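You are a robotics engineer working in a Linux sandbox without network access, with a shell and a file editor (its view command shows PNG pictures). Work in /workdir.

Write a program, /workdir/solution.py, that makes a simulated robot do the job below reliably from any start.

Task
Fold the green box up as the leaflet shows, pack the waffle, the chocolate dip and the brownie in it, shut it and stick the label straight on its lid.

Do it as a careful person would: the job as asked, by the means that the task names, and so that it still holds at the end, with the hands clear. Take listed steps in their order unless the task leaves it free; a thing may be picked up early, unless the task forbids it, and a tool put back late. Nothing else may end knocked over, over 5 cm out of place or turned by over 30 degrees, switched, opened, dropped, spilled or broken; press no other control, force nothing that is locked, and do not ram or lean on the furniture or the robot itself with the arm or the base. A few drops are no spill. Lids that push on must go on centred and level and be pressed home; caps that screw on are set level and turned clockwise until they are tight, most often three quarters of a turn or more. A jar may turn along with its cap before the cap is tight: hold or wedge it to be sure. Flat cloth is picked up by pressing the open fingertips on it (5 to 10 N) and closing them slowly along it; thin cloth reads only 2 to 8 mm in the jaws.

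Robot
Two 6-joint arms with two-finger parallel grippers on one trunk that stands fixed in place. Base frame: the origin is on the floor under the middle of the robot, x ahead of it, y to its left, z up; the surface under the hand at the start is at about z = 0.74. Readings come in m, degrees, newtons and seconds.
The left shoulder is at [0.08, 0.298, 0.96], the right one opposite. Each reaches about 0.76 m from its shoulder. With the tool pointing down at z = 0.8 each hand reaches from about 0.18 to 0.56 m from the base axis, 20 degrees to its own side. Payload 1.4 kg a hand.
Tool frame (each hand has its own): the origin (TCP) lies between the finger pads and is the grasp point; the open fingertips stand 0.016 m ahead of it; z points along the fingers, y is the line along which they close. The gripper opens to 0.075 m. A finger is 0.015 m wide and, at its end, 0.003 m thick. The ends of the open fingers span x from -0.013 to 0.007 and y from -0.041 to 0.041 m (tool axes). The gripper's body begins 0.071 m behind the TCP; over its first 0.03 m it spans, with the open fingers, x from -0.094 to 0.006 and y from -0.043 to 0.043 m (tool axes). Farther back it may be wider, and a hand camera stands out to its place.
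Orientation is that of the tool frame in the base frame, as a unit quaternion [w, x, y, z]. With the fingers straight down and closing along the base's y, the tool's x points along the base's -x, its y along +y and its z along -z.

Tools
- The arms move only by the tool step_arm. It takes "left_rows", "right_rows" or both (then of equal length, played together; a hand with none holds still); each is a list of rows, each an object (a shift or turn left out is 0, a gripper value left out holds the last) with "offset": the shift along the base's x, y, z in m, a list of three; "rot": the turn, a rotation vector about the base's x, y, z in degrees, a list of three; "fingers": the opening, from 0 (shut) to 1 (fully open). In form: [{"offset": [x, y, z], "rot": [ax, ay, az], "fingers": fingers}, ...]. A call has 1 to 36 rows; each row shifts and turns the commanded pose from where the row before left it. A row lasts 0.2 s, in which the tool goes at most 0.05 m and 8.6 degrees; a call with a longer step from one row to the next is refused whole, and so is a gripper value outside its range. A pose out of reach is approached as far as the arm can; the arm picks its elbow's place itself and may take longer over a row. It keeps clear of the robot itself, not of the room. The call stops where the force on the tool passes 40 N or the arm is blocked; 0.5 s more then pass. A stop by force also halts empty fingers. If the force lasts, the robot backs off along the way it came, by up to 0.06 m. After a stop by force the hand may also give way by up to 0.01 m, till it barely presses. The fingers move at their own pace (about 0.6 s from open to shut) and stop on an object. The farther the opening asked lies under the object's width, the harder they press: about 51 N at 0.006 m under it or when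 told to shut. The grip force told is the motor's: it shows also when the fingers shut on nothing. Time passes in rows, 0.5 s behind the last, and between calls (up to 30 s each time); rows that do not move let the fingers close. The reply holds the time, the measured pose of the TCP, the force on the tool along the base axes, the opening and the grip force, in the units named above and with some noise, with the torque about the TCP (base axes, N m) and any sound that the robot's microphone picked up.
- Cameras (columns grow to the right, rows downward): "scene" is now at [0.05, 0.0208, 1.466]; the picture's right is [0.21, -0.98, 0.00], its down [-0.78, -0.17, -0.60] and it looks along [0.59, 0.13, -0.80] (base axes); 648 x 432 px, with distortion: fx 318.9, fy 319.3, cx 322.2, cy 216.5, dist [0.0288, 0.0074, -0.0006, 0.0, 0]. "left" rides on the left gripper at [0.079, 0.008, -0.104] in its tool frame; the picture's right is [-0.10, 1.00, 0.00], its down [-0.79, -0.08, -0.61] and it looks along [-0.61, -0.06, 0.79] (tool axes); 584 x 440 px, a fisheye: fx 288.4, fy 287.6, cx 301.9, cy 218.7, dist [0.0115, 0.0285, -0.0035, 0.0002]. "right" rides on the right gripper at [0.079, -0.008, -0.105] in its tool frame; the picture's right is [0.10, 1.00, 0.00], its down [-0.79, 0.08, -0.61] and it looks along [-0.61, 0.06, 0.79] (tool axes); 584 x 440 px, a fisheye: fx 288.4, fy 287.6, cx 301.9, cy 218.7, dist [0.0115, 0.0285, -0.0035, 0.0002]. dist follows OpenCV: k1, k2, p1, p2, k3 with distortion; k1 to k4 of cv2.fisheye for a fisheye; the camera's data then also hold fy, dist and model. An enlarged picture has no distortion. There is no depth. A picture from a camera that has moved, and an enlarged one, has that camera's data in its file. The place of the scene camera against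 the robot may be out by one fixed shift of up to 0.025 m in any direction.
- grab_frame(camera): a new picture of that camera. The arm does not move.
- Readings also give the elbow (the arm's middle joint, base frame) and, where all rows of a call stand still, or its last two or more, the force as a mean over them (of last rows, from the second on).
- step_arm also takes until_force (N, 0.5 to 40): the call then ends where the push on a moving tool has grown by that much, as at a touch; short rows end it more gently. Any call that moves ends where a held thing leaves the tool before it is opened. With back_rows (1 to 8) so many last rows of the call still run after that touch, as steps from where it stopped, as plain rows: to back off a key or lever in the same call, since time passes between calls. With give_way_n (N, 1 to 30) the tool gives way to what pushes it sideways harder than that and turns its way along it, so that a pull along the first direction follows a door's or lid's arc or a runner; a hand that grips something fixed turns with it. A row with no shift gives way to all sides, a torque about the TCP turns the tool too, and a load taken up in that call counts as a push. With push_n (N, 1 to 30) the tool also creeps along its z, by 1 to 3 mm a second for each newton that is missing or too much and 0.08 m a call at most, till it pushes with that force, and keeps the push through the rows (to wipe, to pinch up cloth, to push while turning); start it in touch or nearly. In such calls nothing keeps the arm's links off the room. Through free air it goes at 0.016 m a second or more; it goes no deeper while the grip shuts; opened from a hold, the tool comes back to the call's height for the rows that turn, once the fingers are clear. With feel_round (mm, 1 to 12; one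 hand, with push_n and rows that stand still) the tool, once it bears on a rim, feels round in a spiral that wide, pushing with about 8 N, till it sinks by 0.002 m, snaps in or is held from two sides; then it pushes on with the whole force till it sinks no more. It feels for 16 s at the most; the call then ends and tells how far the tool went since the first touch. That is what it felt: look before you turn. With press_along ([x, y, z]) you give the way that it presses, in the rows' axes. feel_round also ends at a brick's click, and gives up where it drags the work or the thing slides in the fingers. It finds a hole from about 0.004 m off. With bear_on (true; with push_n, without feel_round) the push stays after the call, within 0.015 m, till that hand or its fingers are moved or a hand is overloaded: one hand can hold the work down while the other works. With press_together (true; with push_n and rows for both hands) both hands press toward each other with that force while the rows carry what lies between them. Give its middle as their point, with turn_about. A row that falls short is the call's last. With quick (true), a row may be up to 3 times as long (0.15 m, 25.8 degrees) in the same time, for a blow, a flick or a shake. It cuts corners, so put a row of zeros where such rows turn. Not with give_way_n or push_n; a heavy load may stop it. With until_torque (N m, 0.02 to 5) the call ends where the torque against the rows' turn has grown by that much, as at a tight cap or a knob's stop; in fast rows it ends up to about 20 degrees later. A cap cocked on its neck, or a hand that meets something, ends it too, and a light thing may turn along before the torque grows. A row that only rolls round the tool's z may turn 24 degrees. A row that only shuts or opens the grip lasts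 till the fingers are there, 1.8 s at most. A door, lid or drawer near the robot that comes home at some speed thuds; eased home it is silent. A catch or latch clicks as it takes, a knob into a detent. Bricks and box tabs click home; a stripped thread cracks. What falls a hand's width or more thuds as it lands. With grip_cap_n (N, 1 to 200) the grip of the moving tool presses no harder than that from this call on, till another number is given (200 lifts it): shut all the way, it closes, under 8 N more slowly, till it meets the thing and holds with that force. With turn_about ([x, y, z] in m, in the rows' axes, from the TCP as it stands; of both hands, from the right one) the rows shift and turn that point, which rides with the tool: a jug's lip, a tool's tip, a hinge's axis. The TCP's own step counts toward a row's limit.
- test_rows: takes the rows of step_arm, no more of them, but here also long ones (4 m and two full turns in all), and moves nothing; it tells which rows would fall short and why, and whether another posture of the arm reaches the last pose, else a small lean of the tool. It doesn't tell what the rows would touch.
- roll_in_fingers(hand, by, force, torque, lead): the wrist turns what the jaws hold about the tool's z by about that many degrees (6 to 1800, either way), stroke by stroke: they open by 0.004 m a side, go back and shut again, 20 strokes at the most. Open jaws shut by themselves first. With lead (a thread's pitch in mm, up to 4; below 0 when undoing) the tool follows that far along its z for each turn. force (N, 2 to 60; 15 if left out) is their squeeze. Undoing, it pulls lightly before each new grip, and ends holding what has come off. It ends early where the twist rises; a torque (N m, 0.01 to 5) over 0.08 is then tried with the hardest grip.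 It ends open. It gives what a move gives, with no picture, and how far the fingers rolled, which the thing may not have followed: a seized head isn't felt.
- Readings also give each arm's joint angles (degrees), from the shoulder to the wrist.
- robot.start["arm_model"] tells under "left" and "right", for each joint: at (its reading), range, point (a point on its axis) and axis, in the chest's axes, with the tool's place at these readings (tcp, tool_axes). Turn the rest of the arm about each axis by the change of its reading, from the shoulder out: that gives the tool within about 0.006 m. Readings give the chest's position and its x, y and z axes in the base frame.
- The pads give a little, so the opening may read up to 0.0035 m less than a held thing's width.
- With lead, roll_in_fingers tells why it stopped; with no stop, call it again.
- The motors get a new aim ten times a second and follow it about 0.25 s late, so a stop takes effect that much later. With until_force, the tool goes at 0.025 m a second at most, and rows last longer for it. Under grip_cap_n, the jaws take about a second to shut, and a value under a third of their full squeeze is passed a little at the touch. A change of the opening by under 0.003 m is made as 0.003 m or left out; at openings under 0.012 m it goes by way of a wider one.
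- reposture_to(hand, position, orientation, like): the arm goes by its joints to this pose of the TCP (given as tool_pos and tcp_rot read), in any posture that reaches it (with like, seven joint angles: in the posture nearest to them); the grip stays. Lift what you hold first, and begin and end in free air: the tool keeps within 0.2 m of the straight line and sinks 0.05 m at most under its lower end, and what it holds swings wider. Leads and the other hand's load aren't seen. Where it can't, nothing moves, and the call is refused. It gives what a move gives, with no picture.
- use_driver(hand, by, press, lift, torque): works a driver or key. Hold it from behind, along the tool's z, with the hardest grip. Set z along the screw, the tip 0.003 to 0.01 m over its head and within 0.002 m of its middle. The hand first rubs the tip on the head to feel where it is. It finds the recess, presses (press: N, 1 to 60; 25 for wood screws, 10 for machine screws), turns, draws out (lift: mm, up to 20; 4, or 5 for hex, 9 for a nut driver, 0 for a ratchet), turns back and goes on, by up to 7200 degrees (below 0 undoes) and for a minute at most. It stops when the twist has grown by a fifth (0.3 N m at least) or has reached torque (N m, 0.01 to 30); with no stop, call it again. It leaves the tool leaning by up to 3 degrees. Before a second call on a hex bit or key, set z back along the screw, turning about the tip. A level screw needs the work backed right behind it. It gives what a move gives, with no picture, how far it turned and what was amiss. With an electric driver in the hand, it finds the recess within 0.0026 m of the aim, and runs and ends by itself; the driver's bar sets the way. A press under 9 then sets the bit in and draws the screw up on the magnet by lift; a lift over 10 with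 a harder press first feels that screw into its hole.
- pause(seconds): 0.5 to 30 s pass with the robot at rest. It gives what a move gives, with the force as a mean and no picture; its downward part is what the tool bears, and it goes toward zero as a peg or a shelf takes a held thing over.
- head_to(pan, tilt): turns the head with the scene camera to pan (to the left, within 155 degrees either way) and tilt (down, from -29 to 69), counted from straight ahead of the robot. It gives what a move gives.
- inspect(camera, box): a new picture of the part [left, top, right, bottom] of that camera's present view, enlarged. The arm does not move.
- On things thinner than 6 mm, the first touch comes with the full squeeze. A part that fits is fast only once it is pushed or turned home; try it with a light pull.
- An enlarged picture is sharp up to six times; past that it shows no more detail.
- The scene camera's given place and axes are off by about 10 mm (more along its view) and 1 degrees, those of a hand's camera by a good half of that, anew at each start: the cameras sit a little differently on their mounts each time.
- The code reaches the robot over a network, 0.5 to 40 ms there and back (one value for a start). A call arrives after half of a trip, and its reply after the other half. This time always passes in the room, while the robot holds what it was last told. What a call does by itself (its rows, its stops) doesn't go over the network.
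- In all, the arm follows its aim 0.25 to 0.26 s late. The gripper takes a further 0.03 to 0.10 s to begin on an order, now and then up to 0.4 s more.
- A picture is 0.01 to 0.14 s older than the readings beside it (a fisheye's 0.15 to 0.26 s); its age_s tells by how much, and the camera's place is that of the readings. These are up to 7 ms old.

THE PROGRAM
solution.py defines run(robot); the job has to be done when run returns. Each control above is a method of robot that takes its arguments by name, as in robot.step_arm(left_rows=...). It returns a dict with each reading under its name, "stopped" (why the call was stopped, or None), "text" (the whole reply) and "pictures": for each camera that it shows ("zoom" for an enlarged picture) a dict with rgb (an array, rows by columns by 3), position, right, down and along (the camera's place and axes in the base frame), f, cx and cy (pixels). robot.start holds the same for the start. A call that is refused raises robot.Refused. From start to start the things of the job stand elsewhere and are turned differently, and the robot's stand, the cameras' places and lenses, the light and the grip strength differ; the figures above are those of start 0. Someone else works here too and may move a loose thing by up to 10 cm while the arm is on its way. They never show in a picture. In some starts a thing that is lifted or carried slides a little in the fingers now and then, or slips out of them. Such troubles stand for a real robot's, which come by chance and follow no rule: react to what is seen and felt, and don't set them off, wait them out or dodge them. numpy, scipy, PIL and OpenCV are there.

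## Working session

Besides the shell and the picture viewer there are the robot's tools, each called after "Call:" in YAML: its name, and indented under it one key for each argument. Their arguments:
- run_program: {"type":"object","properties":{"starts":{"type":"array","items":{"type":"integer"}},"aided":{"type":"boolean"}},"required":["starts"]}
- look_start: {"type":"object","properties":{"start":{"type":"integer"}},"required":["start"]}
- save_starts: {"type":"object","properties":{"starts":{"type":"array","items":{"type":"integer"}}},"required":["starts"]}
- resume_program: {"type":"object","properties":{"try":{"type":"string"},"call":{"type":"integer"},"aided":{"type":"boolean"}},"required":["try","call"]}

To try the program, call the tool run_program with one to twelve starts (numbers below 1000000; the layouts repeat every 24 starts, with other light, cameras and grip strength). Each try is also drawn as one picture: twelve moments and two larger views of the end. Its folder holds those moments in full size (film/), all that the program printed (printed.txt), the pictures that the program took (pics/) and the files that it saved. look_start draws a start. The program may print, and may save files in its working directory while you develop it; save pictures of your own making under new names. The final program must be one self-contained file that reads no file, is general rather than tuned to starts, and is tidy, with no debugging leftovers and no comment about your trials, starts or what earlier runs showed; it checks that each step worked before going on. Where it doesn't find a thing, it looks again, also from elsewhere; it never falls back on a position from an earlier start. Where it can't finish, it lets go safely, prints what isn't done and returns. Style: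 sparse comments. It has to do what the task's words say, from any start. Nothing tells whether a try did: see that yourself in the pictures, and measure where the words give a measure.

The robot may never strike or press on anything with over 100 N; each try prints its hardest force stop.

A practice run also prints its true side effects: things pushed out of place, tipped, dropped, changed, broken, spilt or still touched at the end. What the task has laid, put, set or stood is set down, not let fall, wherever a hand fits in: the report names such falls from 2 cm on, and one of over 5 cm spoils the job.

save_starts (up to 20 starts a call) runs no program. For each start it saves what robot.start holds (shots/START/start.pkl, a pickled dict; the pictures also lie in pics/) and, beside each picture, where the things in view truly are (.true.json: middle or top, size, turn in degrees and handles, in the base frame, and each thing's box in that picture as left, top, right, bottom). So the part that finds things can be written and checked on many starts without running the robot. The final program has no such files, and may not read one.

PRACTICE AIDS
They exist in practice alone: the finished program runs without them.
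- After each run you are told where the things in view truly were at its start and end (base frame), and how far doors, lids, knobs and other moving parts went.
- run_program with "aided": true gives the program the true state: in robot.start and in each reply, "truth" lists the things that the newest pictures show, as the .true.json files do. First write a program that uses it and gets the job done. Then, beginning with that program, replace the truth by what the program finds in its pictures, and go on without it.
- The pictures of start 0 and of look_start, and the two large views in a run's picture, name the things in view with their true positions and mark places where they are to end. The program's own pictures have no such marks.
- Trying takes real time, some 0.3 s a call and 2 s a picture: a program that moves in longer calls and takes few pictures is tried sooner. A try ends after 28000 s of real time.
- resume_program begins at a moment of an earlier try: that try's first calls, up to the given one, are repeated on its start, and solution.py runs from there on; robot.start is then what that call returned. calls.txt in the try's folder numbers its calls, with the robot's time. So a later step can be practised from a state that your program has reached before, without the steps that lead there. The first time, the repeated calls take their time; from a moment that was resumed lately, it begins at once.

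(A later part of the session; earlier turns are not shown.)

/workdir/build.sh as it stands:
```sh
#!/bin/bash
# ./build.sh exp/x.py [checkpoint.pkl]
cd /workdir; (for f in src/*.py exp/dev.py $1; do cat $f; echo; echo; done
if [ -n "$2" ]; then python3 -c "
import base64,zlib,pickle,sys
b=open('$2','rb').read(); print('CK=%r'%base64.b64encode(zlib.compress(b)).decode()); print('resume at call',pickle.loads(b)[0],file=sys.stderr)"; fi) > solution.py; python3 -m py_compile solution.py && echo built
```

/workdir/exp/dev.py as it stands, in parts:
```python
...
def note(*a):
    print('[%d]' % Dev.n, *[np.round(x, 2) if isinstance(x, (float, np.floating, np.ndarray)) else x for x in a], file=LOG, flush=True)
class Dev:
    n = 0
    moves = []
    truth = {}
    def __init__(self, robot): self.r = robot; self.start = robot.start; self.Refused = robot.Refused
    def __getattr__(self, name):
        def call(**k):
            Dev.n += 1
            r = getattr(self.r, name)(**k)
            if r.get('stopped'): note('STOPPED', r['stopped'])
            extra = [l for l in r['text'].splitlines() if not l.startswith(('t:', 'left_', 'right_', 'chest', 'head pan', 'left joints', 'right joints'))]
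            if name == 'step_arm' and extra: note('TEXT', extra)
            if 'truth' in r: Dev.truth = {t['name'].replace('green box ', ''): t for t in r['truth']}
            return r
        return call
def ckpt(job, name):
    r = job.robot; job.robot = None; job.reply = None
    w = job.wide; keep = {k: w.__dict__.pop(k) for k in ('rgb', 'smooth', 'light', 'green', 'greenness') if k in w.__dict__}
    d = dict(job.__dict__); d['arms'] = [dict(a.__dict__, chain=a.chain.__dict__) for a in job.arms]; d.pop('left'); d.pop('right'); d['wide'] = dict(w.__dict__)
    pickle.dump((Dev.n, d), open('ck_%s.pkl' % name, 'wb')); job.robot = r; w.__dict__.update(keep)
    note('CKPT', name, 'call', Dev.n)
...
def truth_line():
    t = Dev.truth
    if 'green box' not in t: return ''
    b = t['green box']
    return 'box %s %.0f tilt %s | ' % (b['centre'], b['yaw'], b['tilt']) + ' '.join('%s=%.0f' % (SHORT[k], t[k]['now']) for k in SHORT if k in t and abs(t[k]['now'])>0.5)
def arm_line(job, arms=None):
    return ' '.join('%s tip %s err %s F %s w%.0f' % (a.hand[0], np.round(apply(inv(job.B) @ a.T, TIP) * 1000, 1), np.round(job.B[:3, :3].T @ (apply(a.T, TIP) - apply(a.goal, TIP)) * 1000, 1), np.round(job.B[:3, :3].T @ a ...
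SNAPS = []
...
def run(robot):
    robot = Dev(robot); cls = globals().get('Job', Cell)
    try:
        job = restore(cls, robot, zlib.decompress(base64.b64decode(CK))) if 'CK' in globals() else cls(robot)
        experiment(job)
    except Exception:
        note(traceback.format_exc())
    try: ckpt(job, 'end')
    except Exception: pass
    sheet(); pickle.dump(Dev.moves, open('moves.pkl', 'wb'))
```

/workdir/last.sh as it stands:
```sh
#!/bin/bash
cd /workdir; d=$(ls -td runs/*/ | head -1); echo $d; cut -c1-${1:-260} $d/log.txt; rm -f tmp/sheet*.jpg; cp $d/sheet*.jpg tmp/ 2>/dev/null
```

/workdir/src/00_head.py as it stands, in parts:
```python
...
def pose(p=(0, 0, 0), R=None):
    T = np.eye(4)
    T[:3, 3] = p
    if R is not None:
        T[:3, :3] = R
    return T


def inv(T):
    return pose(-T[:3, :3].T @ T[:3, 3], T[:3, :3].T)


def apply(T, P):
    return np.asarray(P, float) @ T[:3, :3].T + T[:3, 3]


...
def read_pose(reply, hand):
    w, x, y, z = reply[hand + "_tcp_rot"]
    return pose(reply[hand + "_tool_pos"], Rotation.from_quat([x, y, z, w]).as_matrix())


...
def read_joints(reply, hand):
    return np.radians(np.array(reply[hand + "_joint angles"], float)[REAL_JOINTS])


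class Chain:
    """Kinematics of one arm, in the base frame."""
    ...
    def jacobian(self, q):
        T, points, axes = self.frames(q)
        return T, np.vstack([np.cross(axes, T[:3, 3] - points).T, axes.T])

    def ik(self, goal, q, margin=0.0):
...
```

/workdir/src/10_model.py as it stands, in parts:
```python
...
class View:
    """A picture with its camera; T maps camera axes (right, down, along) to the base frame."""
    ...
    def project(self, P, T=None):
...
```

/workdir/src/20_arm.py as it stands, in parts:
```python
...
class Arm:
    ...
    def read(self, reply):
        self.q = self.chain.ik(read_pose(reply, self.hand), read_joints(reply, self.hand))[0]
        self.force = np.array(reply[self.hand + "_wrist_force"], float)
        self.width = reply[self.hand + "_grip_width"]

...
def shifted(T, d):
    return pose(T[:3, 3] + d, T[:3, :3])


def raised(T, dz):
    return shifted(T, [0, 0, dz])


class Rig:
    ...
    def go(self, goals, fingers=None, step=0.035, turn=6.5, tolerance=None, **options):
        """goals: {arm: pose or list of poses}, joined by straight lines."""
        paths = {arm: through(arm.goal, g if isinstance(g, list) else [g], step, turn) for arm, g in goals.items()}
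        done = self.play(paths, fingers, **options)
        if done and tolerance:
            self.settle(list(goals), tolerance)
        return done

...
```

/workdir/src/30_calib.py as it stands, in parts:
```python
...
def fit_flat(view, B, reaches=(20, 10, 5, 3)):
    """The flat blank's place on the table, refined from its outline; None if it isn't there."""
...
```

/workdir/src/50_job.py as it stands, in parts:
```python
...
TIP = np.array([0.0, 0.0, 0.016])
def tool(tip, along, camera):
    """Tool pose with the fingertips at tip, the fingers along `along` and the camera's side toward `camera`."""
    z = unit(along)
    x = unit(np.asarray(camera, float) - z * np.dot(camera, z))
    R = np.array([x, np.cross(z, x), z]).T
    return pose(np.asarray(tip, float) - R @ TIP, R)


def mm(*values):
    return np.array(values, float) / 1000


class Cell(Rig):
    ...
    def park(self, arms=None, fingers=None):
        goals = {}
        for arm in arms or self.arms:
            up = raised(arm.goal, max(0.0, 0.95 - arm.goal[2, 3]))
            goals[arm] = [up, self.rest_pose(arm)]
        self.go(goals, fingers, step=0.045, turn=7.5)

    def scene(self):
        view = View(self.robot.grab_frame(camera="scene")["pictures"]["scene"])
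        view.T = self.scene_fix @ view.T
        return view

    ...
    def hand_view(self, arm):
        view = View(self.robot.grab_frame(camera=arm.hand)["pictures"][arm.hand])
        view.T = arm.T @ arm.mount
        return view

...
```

View /workdir/tmp/a.jpg

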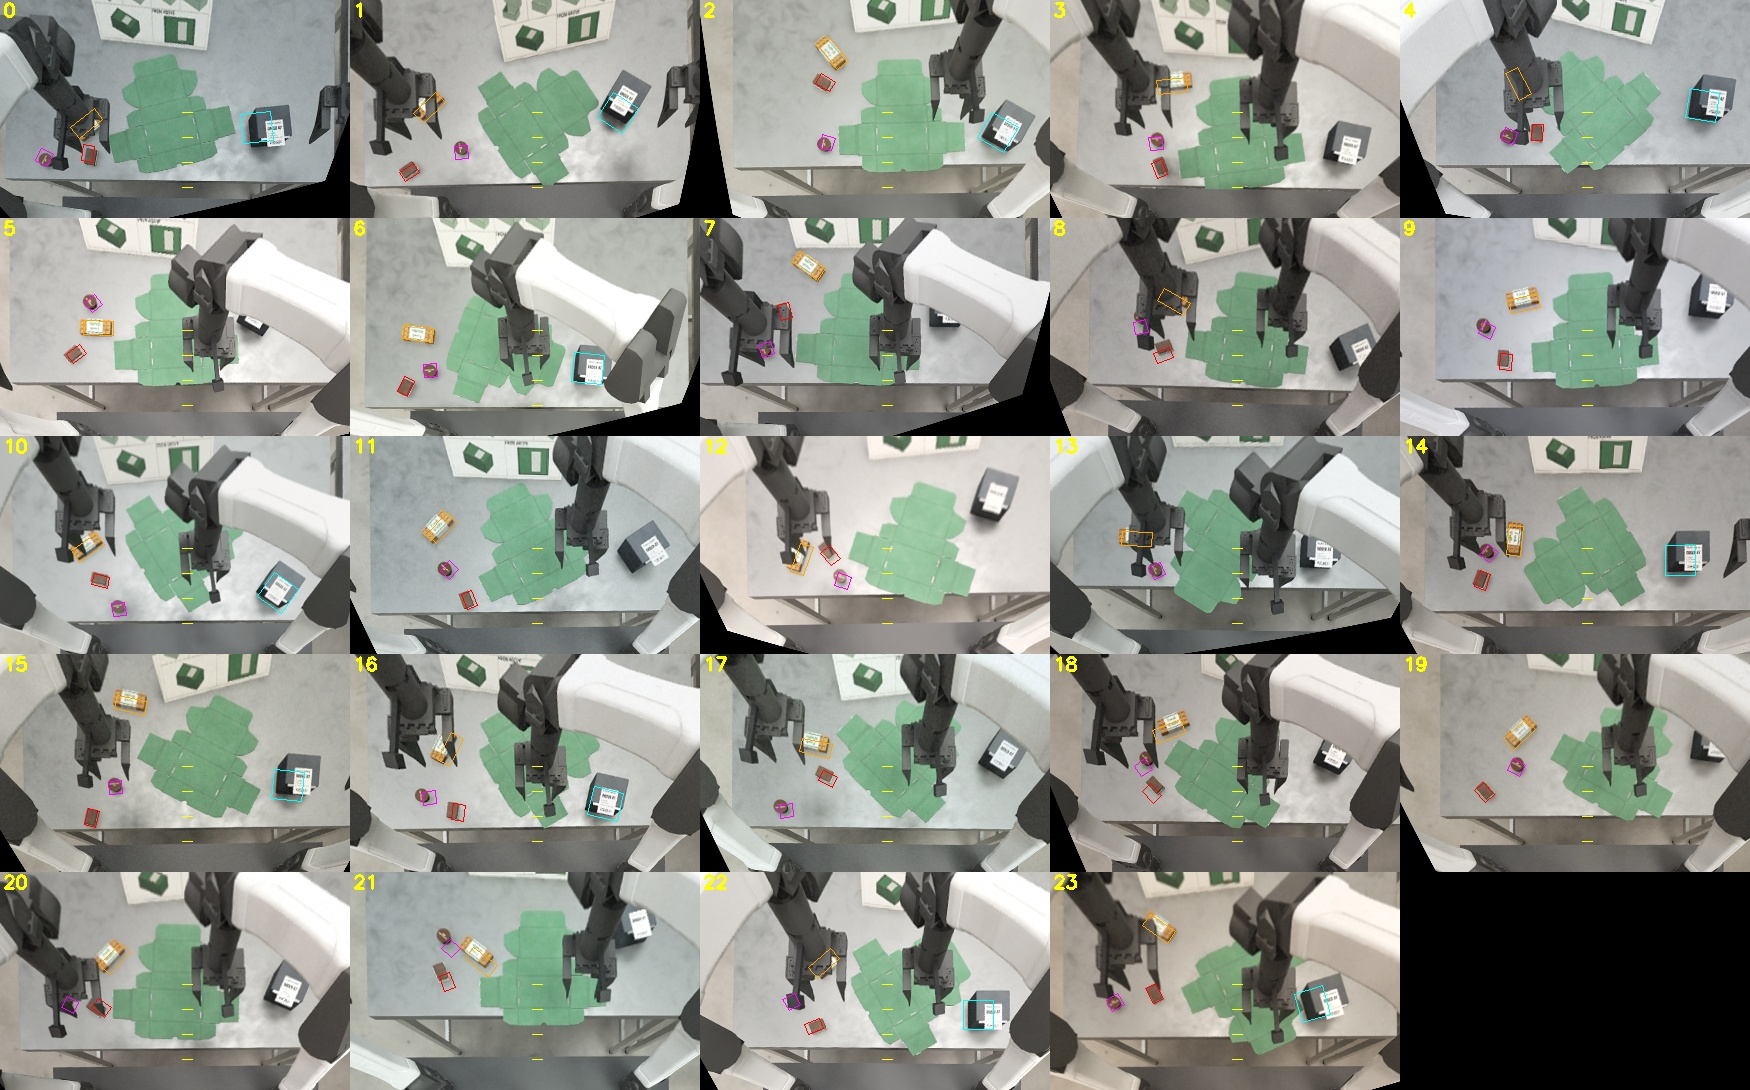

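```bash
cd /workdir && python3 - <<'EOF'
s=open('exp/dev.py').read()
s=s.replace("""            if 'truth' in r:""","""            if name == 'step_arm' and Dev.job is not None:
                for a in Dev.job.arms:
                    if a.hand + '_rows' in k: Dev.moves.append((a.hand, a.told.copy(), read_pose(r, a.hand), read_joints(r, a.hand), r[a.hand + '_wrist_force'], r[a.hand + '_ft_torque'], a.aim.copy(), a.way.copy()))
            if 'truth' in r:""").replace("    moves = []\n","    moves = []\n    job = None\n").replace("        experiment(job)","        Dev.job = job\n        experiment(job)")
open('exp/dev.py','w').write(s)
EOF
cat > exp/e7.py <<'EOF'
def experiment(j):
    L,R=j.arms; B=j.B
    j.park(); j.B=B=fit_flat(j.scene(),B)
    H=B@tool(mm(30,15,20),[-0.6,0.1,-1],[0,-1,0])
    j.go({R:[raised(H,0.06),H]},0.0,tolerance=0.002); j.go({R:shifted(H,B[:3,:3]@mm(12,-6,-42))},step=0.01); note(arm_line(j,[R]))
    j.B=B=fit_flat(j.scene(),B); note(truth_line()); ckpt(j,'held')
    def trial(name,origin,out,Lf,cam,t,side,dz,push):
        out=np.array(out,float)
        def G(x,z):
            T=tool(mm(*origin)+out*x/1000+mm(0,0,z),-out*np.tan(np.radians(t))+np.array(side)+[0,0,-1],cam)
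            return B@T@pose([0,-0.0375*np.sign(T[:3,1]@out),0])
        def at():
            d=(apply(inv(B)@L.T,TIP)-apply(inv(B)@G(0,0),TIP))*1000; return np.round([d@out,d[2]],1)
        j.go({L:[G(Lf+12,45),G(Lf+12,5)]},1.0,tolerance=0.0015)
        j.go({L:G(Lf+12,-4)},step=0.003); z0=at()[1]
        j.go({L:[G(Lf+30,z0+6),G(Lf+22,z0+2)]},step=0.005); log=[at()]; e=0
        for x,z in ((14,1.2),(8,0.6),(3,dz),(-push/2,dz),(-push,dz)):
            j.go({L:G(Lf+x,z0+z-e)},step=0.002); log.append(at())
            if x>5: e+=at()[1]-(z0+z)
        F=L.force.copy()
        j.go({L:G(Lf-push,z0+Lf*0.22)},step=0.002); j.scene()
        note(name,t,dz,push,'z0',z0,' '.join('%.1f/%.1f'%(a[0]-Lf,a[1]-z0) for a in log),F,'->',at()-[Lf,0],truth_line())
        j.go({L:[G(Lf+10,15),G(Lf+12,45)]},step=0.01)
    for t,dz,push in ((8,-0.5,14),(8,-1.5,14),(15,-0.5,20)):
        trial('front',(-40,-61.6,0),(0,-1,0),67.7,(-1,0,0),t,(0.2,0,0),dz,push)
    j.go({L:raised(L.goal,0.06)})
    for t,dz,push in ((8,-0.5,14),(8,-1.5,14),(15,-0.5,20)):
        trial('bear',(-100,88,0),(-1,0,0),56.3,(0,-1,0),t,(0,0,0),dz,push)
    for t,dz,push in ((8,-0.5,14),(8,-1.5,14)):
        trial('inner',(-178.1,0,0),(-1,0,0),64.4,(0,-1,0),t,(0,0,0),dz,push)
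EOF
./build.sh exp/e7.py runs/006_start0/ck_slid.pkl
```

```text
builtresume at call 60
```

Call:
resume_program:
  try: "runs/006_start0"
  call: 60
  aided: true

```text
start 0: the program ran to its end; ended at 248 s after 124 calls; force stops 0; side effects: waffle box is still touched; picture: runs/018_start0/film.png
truly, at the start (base frame, m): green box middle [0.432, 0.085, 0.741], turned -76.0 degrees; waffle middle [0.457, 0.403, 0.749], turned 129.0 degrees; green box inside top [0.435, 0.086, 0.743], turned -76.0 degrees; chocolate dip middle [0.32, 0.573, 0.748], turned -28.0 degrees; brownie middle [0.336, 0.398, 0.748], turned 170.0 degrees; label middle [0.402, -0.283, 0.815], turned -84.0 degrees; label feeder middle [0.439, -0.279, 0.777], turned -84.0 degrees; green box left inner wall middle [0.379, 0.29, 0.741], turned to 0.0 degrees (shut 90.0, open 0.0); green box left front ear middle [0.309, 0.185, 0.741], turned to -0.0 degrees (shut 90.0, open 0.0); green box left wall top middle [0.388, 0.255, 0.741], turned to 0.0 degrees (shut 90.0, open 0.0); green box left outer wall middle [0.397, 0.219, 0.741], turned to 0.0 degrees (shut 90.0, open 0.0); green box left back ear middle [0.491, 0.233, 0.741], turned to 0.0 degrees (shut 90.0, open 0.0); green box front wall middle [0.339, 0.062, 0.741], turned to 0.0 degrees (shut 90.0, open 0.0); green box right inner wall middle [0.485, -0.119, 0.741], turned to 0.0 degrees (shut 90.0, open 0.0); green box back wall middle [0.524, 0.109, 0.741], turned to -0.0 degrees (shut 90.0, open 0.0); green box right front ear middle [0.372, -0.062, 0.741], turned to -0.0 degrees (shut 90.0, open 0.0)
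truly, at the end (base frame, m): green box middle [0.413, 0.03, 0.741], turned -86.0 degrees; waffle middle [0.457, 0.403, 0.749], turned 129.0 degrees; green box inside top [0.417, 0.03, 0.743], turned -86.0 degrees; chocolate dip middle [0.32, 0.573, 0.748], turned -28.0 degrees; brownie middle [0.336, 0.398, 0.748], turned 170.0 degrees; label middle [0.402, -0.283, 0.815], turned -84.0 degrees; green box left inner wall middle [0.399, 0.241, 0.743], turned to 1.1 degrees (shut 90.0, open 0.0); green box left wall top middle [0.401, 0.204, 0.742], turned to 0.9 degrees (shut 90.0, open 0.0); green box back wall middle [0.508, 0.036, 0.742], turned to 0.0 degrees (shut 90.0, open 0.0); green box right outer wall middle [0.422, -0.107, 0.742], turned to 0.0 degrees (shut 90.0, open 0.0); green box left outer wall middle [0.404, 0.167, 0.741], turned to -0.0 degrees (shut 90.0, open 0.0); green box right back ear middle [0.515, -0.091, 0.742], turned to 0.0 degrees (shut 90.0, open 0.0); green box front wall middle [0.318, 0.023, 0.742], turned to 1.0 degrees (shut 90.0, open 0.0); green box right wall top middle [0.425, -0.145, 0.742], turned to 0.1 degrees (shut 90.0, open 0.0); green box left front ear middle [0.31, 0.151, 0.742], turned to 0.0 degrees (shut 90.0, open 0.0); green box right front ear middle [0.328, -0.104, 0.742], turned to 0.0 degrees (shut 90.0, open 0.0)
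truly, parts that move: green box left inner wall turns from 90 (shut) to 0 (open) degrees: 0 at the start, 0 to 2 on the way, 1.1 at the end; green box left front ear turns from 90 (shut) to 0 (open) degrees: -0 at the start, -0 to -0 on the way, 0 at the end; green box left wall top turns from 90 (shut) to 0 (open) degrees: 0 at the start, 0 to 2.3 on the way, 0.9 at the end; green box left outer wall turns from 90 (shut) to 0 (open) degrees: 0 at the start, 0 to 4 on the way, -0 at the end; green box left back ear turns from 90 (shut) to 0 (open) degrees: 0 at the start, 0 to 7.9 on the way, 0.8 at the end; green box front wall turns from 90 (shut) to 0 (open) degrees: 0 at the start, 0 to 1.3 on the way, 1 at the end; green box right inner wall turns from 90 (shut) to 0 (open) degrees: 0 at the start, 0 to 0 on the way, 0 at the end; green box back wall turns from 90 (shut) to 0 (open) degrees: -0 at the start, -0 to -0 on the way, 0 at the end
```

```bash
cd /workdir && ./last.sh
```

```text
runs/018_start0/
[67] r tip [35.2 10.2 -0.9] err [-6.8  1.2 21.1] F [ 2. -1.  9.] w0
[68] box [0.407, 0.027, 0.741] -84 tilt 0 | 
[68] CKPT held call 68
[81] front 8 -0.5 14 z0 -1.7 23.0/2.2 15.3/1.8 10.4/0.8 9.3/-0.3 5.8/-1.4 0.9/-1.8 [-5.2  2.6  2.7] -> [-10.3  11. ] box [0.41, 0.028, 0.741] -85 tilt 0 | F=1
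[95] front 8 -1.5 14 z0 -1.4 24.4/1.9 15.1/1.3 11.0/0.1 9.6/-0.7 6.4/-1.7 1.0/-2.2 [-5.   0.7  4.3] -> [-9.2 10.9] box [0.411, 0.029, 0.741] -85 tilt 0 | F=1
[110] front 15 -0.5 20 z0 -1.3 22.9/0.9 19.2/0.1 13.2/-0.2 7.3/0.2 -2.8/-0.2 -3.8/-1.6 [-5.1  1.3  2.9] -> [-14.7  11.7] box [0.413, 0.03, 0.741] -86 tilt 0 | F=1
[125] bear 8 -0.5 14 z0 -1.0 21.8/1.1 14.1/3.5 7.9/0.2 3.1/-0.1 -0.5/-1.2 -1.3/-2.2 [-4.3  3.2 -0.7] -> [-9.3  4.2] box [0.413, 0.03, 0.741] -86 tilt 0 | F=1 beL=1
[140] bear 8 -1.5 14 z0 0.0 21.5/5.9 14.0/4.6 7.3/0.9 2.7/-2.0 -0.4/-3.6 -1.1/-4.7 [-4.6  3.8  1.1] -> [-1.6  3.7] box [0.413, 0.03, 0.741] -86 tilt 0 | F=1 beL=8
[154] bear 15 -0.5 20 z0 -2.7 22.7/2.9 14.9/3.1 10.0/0.0 6.1/-0.4 -0.9/-1.1 -2.0/-2.3 [-5.6  4.9  1.5] -> [-2.2 -0.5] box [0.413, 0.03, 0.741] -86 tilt 0 | F=1 beL=4
[168] inner 8 -0.5 14 z0 -2.1 20.8/1.7 12.6/2.8 6.5/1.3 5.5/0.1 3.3/-1.1 2.3/-2.1 [-2.6  3.8  2.7] -> [2.1 7.3] box [0.413, 0.03, 0.741] -86 tilt 0 | F=1 beL=1 oL=3 tL=2 iL=1
[183] inner 8 -1.5 14 z0 -2.0 20.2/2.7 12.2/3.2 6.9/0.6 6.3/0.1 2.9/-1.2 2.0/-2.2 [-3.8  5.1  1.8] -> [1.2 8.2] box [0.413, 0.03, 0.741] -86 tilt 0 | F=1 beL=1 oL=4 tL=2 iL=2
[184] CKPT end call 184
```

```bash
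cd /workdir && cat > tmp/stiff.py <<'EOF'
import pickle,sys
exec(open('src/00_head.py').read())
np.set_printoptions(precision=2,suppress=True,linewidth=200)
st=pickle.load(open('shots/0/start.pkl','rb'))
M=pickle.load(open('runs/018_start0/moves.pkl','rb'))
X=[];Y=[]
for hand,told,T,q,F,tq,aim,way in M:
    c=Chain(st,hand); q=c.ik(T,q)[0]; qc=c.ik(told,q)[0]
    J=c.jacobian(q)[1]; X.append(qc-q); Y.append(-J.T@np.r_[F,tq])
X=np.array(X);Y=np.array(Y)
for i in range(6):
    A=np.c_[X[:,i],np.ones(len(X))]; k=np.linalg.lstsq(A,Y[:,i],rcond=None)[0]
    print(i,'K',k,'resid',np.std(A@k-Y[:,i]).round(3),'range deg',np.degrees([X[:,i].min(),X[:,i].max()]))
print({k:np.array(v) for k,v in st['arm_model']['left'].items() if k in('range','point','axis','tcp','at')})
EOF
python3 tmp/stiff.py
```

```text
0 K [37.45  0.06] resid 0.291 range deg [-1.09  1.24]
1 K [15.99 -0.16] resid 0.588 range deg [-2.3   3.16]
2 K [52.76 -0.07] resid 0.567 range deg [-1.22  1.01]
3 K [10.87 -0.3 ] resid 0.541 range deg [-2.21  2.39]
4 K [11.43  0.01] resid 0.14 range deg [-2.89  2.24]
5 K [ 8.32 -0.01] resid 0.053 range deg [-1.47  1.55]
{'at': array([  4.28,  -1.63,   0.  , 112.22,  69.15,  90.5 ,   4.13]), 'range': array([[-148.,  173.],
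       [ -88.,  118.],
       [   0.,    0.],
       [   2.,  175.],
       [ -88.,   88.],
       [   2.,  178.],
       [-118.,  118.]]), 'point': array([[ 0.06,  0.3 , -0.04],
       [ 0.08,  0.3 ,  0.  ],
       [ 0.08,  0.3 ,  0.  ],
       [ 0.07,  0.3 ,  0.26],
       [ 0.32,  0.28,  0.23],
       [ 0.36,  0.28,  0.16],
       [ 0.32,  0.28,  0.12]]), 'axis': array([[ 0.  ,  0.  , -1.  ],
       [ 0.07,  1.  ,  0.  ],
       [ 0.  ,  0.  ,  0.  ],
       [ 0.07,  1.  ,  0.  ],
       [ 0.07,  1.  ,  0.  ],
       [ 1.  , -0.07,  0.  ],
       [-0.01, -0.01,  1.  ]]), 'tcp': array([ 0.28,  0.28, -0.01])}
```

```bash
cd /workdir && cat >> tmp/stiff.py <<'EOF'
W=np.array([m[7] for m in M])
for i in range(6):
    A=np.c_[Y[:,i],W[:,i],np.ones(len(X))]; k=np.linalg.lstsq(A,np.degrees(X[:,i]),rcond=None)[0]
    print(i,'deg/Nm, fric, c',k,'resid',np.std(A@k-np.degrees(X[:,i])).round(3))
for n in list(range(0,22)): print(M[n][0][0],np.degrees(X[n]),Y[n],W[n])
EOF
python3 tmp/stiff.py | tail -28
```

```text
0 deg/Nm, fric, c [ 0.48  0.32 -0.04] resid 0.181
1 deg/Nm, fric, c [ 0.24  1.2  -0.15] resid 0.292
2 deg/Nm, fric, c [ 0.01  0.62 -0.11] resid 0.252
3 deg/Nm, fric, c [ 0.35  0.65 -0.15] resid 0.587
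4 deg/Nm, fric, c [ 3.59  0.33 -0.  ] resid 0.483
5 deg/Nm, fric, c [3.05 0.4  0.03] resid 0.203
l [-0.2   0.69 -0.93  1.01  0.47  0.79] [-0.16 -0.04 -0.72 -0.58  0.17 -0.03] [-1.  1. -1.  1.  1.  1.]
r [ 0.03  0.85 -0.85  0.73  0.79  0.9 ] [ 0.02 -0.17 -0.84 -0.54  0.08  0.02] [-1.  1. -1.  1.  1.  1.]
r [ 0.03  0.84  0.41 -1.96 -0.78  0.61] [ 0.32  0.36  0.03 -0.11 -0.04  0.05] [ 1.    1.    1.   -1.   -0.93  1.  ]
r [-0.28 -1.09 -1.22 -0.6  -0.78  0.53] [-0.45 -0.77 -0.63 -0.26 -0.07  0.01] [-1.   -1.   -1.   -1.   -0.93  1.  ]
r [-0.26 -1.28 -0.69  0.55 -0.64  0.61] [-0.42 -0.5  -0.15  0.1  -0.08  0.03] [-1.   -1.   -1.    1.   -0.93  1.  ]
r [-0.27 -1.3   0.42  0.7  -0.68  0.49] [ 0.01 -0.04  0.69  0.59 -0.16  0.02] [-1.   -1.    1.    1.   -0.93  1.  ]
r [ 0.03  3.16  0.67 -1.81  2.24 -1.47] [ 0.57  3.44  1.39 -0.13  0.67 -0.22] [-1.  1.  1. -1. -1. -1.]
l [ 0.19  0.66  0.3  -1.5   0.01 -0.71] [-0.13  0.63  0.33 -0.04  0.05 -0.02] [ 1.    1.    1.   -1.    0.48 -0.48]
l [ 0.21 -1.3  -0.91 -0.55 -0.63 -0.67] [-0.08 -0.57 -0.28 -0.03  0.1  -0.03] [ 1. -1. -1. -1. -1. -1.]
l [ 0.24 -1.2  -1.13  1.18 -0.31 -0.45] [ 0.04 -0.45 -0.37 -0.06  0.01 -0.03] [ 1. -1. -1.  1. -1. -1.]
l [ 0.34  0.79 -0.8   0.68  0.86 -0.23] [-0.03 -0.47 -0.94 -0.5   0.1  -0.07] [ 1.  1. -1.  1.  1. -1.]
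l [ 0.23  1.24  0.86 -1.5   0.52 -0.27] [ 0.03  1.89  1.09 -0.01  0.05 -0.05] [ 1.    1.    1.   -1.    1.   -0.88]
l [-0.34  0.89 -0.79 -0.49 -0.71 -0.52] [-0.33 -0.1  -0.86 -0.59  0.12 -0.1 ] [-1.  1. -1. -1. -1. -1.]
l [-0.33  0.99 -0.77  0.72 -0.43 -0.47] [-0.3  -0.14 -0.77 -0.48  0.13 -0.1 ] [-1.  1. -1.  1. -1. -1.]
l [-0.41  1.07 -0.75  0.38 -0.39 -0.47] [ 0.04 -0.17 -1.14 -0.74 -0.04 -0.1 ] [-1.  1. -1.  1. -1. -1.]
l [-0.51  1.3  -0.9  -0.09  0.31 -0.74] [-0.59  0.02 -0.92 -0.68  0.3  -0.16] [-1.  1. -1.  1. -1. -1.]
l [-0.65  1.23 -0.86 -1.16  1.41 -1.06] [-0.76 -0.18 -1.29 -0.87  0.29 -0.2 ] [-1.  1. -1.  1. -1. -1.]
l [-0.76  1.23 -0.91 -1.49  1.51 -1.34] [-0.58 -0.2  -1.81 -1.28  0.34 -0.28] [-1.  1. -1.  1. -1. -1.]
l [-0.16 -1.61 -0.65  0.66  0.75 -0.47] [ 0.18 -0.77 -0.4   0.04  0.01 -0.05] [-1. -1. -1.  1. -1. -1.]
l [ 0.37 -1.59 -0.61  1.09  0.49  0.54] [ 0.01 -0.69 -0.61 -0.15  0.04  0.02] [ 1. -1. -1.  1.  1.  1.]
l [ 0.37  0.49  0.36 -1.86  0.57  0.32] [ 0.1   0.46  0.56  0.22 -0.09  0.1 ] [ 1.  1.  1. -1.  1.  1.]
l [ 0.41 -1.49 -0.39 -1.06  0.5   0.38] [ 0.34 -0.07  0.09  0.07 -0.16  0.05] [ 1. -1. -1. -1.  1.  1.]
```

```bash
cd /workdir && cat >> exp/dev.py <<'EOF'
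def closeup(job, arm, name, point, half=22):
    v = View(job.robot.start['pictures'][arm.hand]) if False else None
    if not hasattr(job, 'fish'):
        w = job.hand_view(arm); job.fish = dict(f=w.f, c=w.c, model=w.model, dist=w.dist)
    w = View.__new__(View); w.__dict__.update(job.fish)
    p = w.project(np.array([point]), arm.mount)[0]
    r = job.robot.inspect(camera=arm.hand, box=[int(p[0] - half * 1.5), int(p[1] - half), int(p[0] + half * 1.5), int(p[1] + half)])
    im = cv2.resize(np.asarray(r['pictures']['zoom']['rgb'])[:, :, ::-1], (648, 436)); im = (255 * (im / 255.) ** 0.6).astype(np.uint8)
    cv2.putText(im, name, (5, 20), 0, 0.7, (0, 255, 255), 2); SNAPS.append(im)
EOF
cat > exp/e8.py <<'EOF'
def experiment(j):
    L,R=j.arms; B=j.B
    j.go({R:raised(R.goal,-0.012)},step=0.01); note(arm_line(j,[R]))
    j.B=B=fit_flat(j.scene(),B); note(truth_line())
    def trial(name,origin,out,Lf,cam,t,side,dz,push,pics,speed):
        out=np.array(out,float)
        def G(x,z):
            T=tool(mm(*origin)+out*x/1000+mm(0,0,z),-out*np.tan(np.radians(t))+np.array(side)+[0,0,-1],cam)
            return B@T@pose([0,-0.0375*np.sign(T[:3,1]@out),0])
        def at():
            d=(apply(inv(B)@L.T,TIP)-apply(inv(B)@G(0,0),TIP))*1000; return np.round([d@out-Lf,d[2]],1)
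        def pic(tag):
            if pics: closeup(j,L,tag,[0,0.0375*np.sign((inv(B)@G(0,0))[:3,1]@out),0.014],30)
            else: j.scene()
            d=(inv(B)@L.T)[:3,2]
            note(tag,at(),L.force,'lean',np.degrees(np.arctan2(-d@out,-d[2])),truth_line())
        j.go({L:[G(Lf+25,45),G(Lf+20,4)]},1.0,tolerance=0.0015)
        j.go({L:[G(Lf+8,0),G(Lf+2,dz)]},step=0.003)
        if pics: pic('near')
        j.go({L:G(Lf-push,dz)},step=0.003); pic('push')
        for z in ((1,3,5,8,12) if pics else (14,)):
            j.go({L:G(Lf-push,dz+z)},step=speed,ease=0.5 if pics else 2); pic('lift%d'%z)
        j.go({L:[G(Lf+10,15),G(Lf+12,45)]},step=0.01)
    trial('front',(-30,-61.6,0),(0,-1,0),67.7,(-1,0,0),6,(0,0,0),-2.5,22,True,0.001)
    B=j.B=fit_flat(j.scene(),B)
    trial('front',(-30,-61.6,0),(0,-1,0),67.7,(-1,0,0),6,(0,0,0),-2.5,22,False,0.007)
    B=j.B=fit_flat(j.scene(),B)
    trial('front',(-30,-61.6,0),(0,-1,0),67.7,(-1,0,0),6,(0,0,0),-2.5,35,False,0.004)
EOF
./build.sh exp/e8.py runs/018_start0/ck_held.pkl
```

```text
builtresume at call 68
```

Call:
resume_program:
  try: "runs/018_start0"
  call: 68
  aided: true

```text
start 0: the program ran to its end; ended at 134 s after 45 calls; force stops 0; side effects: waffle box is still touched; picture: runs/019_start0/film.png
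truly, at the start (base frame, m): green box middle [0.432, 0.085, 0.741], turned -76.0 degrees; waffle middle [0.457, 0.403, 0.749], turned 129.0 degrees; green box inside top [0.435, 0.086, 0.743], turned -76.0 degrees; chocolate dip middle [0.32, 0.573, 0.748], turned -28.0 degrees; brownie middle [0.336, 0.398, 0.748], turned 170.0 degrees; label middle [0.402, -0.283, 0.815], turned -84.0 degrees; label feeder middle [0.439, -0.279, 0.777], turned -84.0 degrees; green box left inner wall middle [0.379, 0.29, 0.741], turned to 0.0 degrees (shut 90.0, open 0.0); green box left front ear middle [0.309, 0.185, 0.741], turned to -0.0 degrees (shut 90.0, open 0.0); green box left wall top middle [0.388, 0.255, 0.741], turned to 0.0 degrees (shut 90.0, open 0.0); green box left outer wall middle [0.397, 0.219, 0.741], turned to 0.0 degrees (shut 90.0, open 0.0); green box left back ear middle [0.491, 0.233, 0.741], turned to 0.0 degrees (shut 90.0, open 0.0); green box front wall middle [0.339, 0.062, 0.741], turned to 0.0 degrees (shut 90.0, open 0.0); green box right inner wall middle [0.485, -0.119, 0.741], turned to 0.0 degrees (shut 90.0, open 0.0); green box back wall middle [0.524, 0.109, 0.741], turned to -0.0 degrees (shut 90.0, open 0.0); green box right front ear middle [0.372, -0.062, 0.741], turned to -0.0 degrees (shut 90.0, open 0.0)
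truly, at the end (base frame, m): green box middle [0.439, 0.039, 0.741], turned -91.0 degrees; waffle middle [0.457, 0.403, 0.749], turned 129.0 degrees; green box inside top [0.443, 0.039, 0.743], turned -91.0 degrees; chocolate dip middle [0.32, 0.573, 0.748], turned -28.0 degrees; brownie middle [0.336, 0.398, 0.748], turned 170.0 degrees; label middle [0.402, -0.283, 0.815], turned -84.0 degrees; green box front wall middle [0.344, 0.041, 0.742], turned to 1.0 degrees (shut 90.0, open 0.0); green box right outer wall middle [0.437, -0.099, 0.742], turned to 0.0 degrees (shut 90.0, open 0.0); green box back wall middle [0.535, 0.037, 0.742], turned to 0.0 degrees (shut 90.0, open 0.0); green box right back ear middle [0.531, -0.09, 0.742], turned to 0.0 degrees (shut 90.0, open 0.0); green box left front ear middle [0.347, 0.168, 0.742], turned to 0.0 degrees (shut 90.0, open 0.0); green box right wall top middle [0.436, -0.136, 0.742], turned to 0.1 degrees (shut 90.0, open 0.0); green box right front ear middle [0.343, -0.087, 0.742], turned to 0.0 degrees (shut 90.0, open 0.0); green box right inner wall middle [0.435, -0.173, 0.742], turned to 0.0 degrees (shut 90.0, open 0.0); green box left outer wall middle [0.442, 0.176, 0.742], turned to 0.0 degrees (shut 90.0, open 0.0); green box lid middle [0.629, 0.035, 0.742], turned to -0.0 degrees (shut 90.0, open 0.0)
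truly, parts that move: green box left inner wall turns from 90 (shut) to 0 (open) degrees: 0 at the start, 0 to 0 on the way, 0 at the end; green box left front ear turns from 90 (shut) to 0 (open) degrees: -0 at the start, -0 to -0 on the way, 0 at the end; green box left wall top turns from 90 (shut) to 0 (open) degrees: 0 at the start, 0 to 0.1 on the way, 0.1 at the end; green box left outer wall turns from 90 (shut) to 0 (open) degrees: 0 at the start, 0 to 0 on the way, 0 at the end; green box left back ear turns from 90 (shut) to 0 (open) degrees: 0 at the start, 0 to 0 on the way, 0 at the end; green box front wall turns from 90 (shut) to 0 (open) degrees: 0 at the start, 0 to 1.2 on the way, 1 at the end; green box right inner wall turns from 90 (shut) to 0 (open) degrees: 0 at the start, 0 to 0 on the way, 0 at the end; green box back wall turns from 90 (shut) to 0 (open) degrees: -0 at the start, -0 to -0 on the way, 0 at the end
```

```bash
cd /workdir && ./last.sh
```

```text
runs/019_start0/
[69] r tip [31.8 13.  -1.4] err [-10.    4.   32.6] F [ 4. -6. 12.] w0
[70] box [0.41, 0.031, 0.741] -84 tilt 0 | 
[77] near [ 3.6 -2.6] [-2.  1.  2.] lean 5.95 box [0.41, 0.031, 0.741] -84 tilt 0 | 
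[79] push [-10.   -3.4] [-4.4  3.1  1.2] lean 3.47 box [0.419, 0.034, 0.741] -86 tilt 0 | 
[81] lift1 [-10.6  -3.3] [-1.5 -0.3 -0.2] lean 3.51 box [0.419, 0.034, 0.741] -86 tilt 0 | 
[83] lift3 [-10.5  -2.8] [-1.7 -0.2 -2. ] lean 3.55 box [0.419, 0.035, 0.741] -86 tilt 0 | 
[85] lift5 [-10.6  -2.2] [-1.5  0.1 -2.4] lean 3.39 box [0.419, 0.035, 0.741] -86 tilt 0 | F=1
[87] lift8 [-12.1   1.5] [ 0.1 -0.8 -2.1] lean 3.71 box [0.419, 0.035, 0.741] -86 tilt 0 | F=1
[89] lift12 [-16.2   6.2] [ 0.  -1.  -2.7] lean 4.38 box [0.419, 0.035, 0.741] -86 tilt 0 | F=1
[99] push [-9.4 -2.1] [-3.5  1.8  1.6] lean 3.57 box [0.428, 0.037, 0.741] -88 tilt 0 | 
[101] lift14 [-19.1  10.8] [-0.4 -0.4 -1.6] lean 5.27 box [0.428, 0.037, 0.741] -88 tilt 0 | 
[110] push [-12.2  -4.3] [-7.1  1.8  1.5] lean 1.47 box [0.438, 0.039, 0.741] -91 tilt 0 | F=1
[112] lift14 [-27.9  10.4] [ 0.2 -1.3 -1.6] lean 3.79 box [0.439, 0.039, 0.741] -91 tilt 0 | F=1
[113] CKPT end call 113
```

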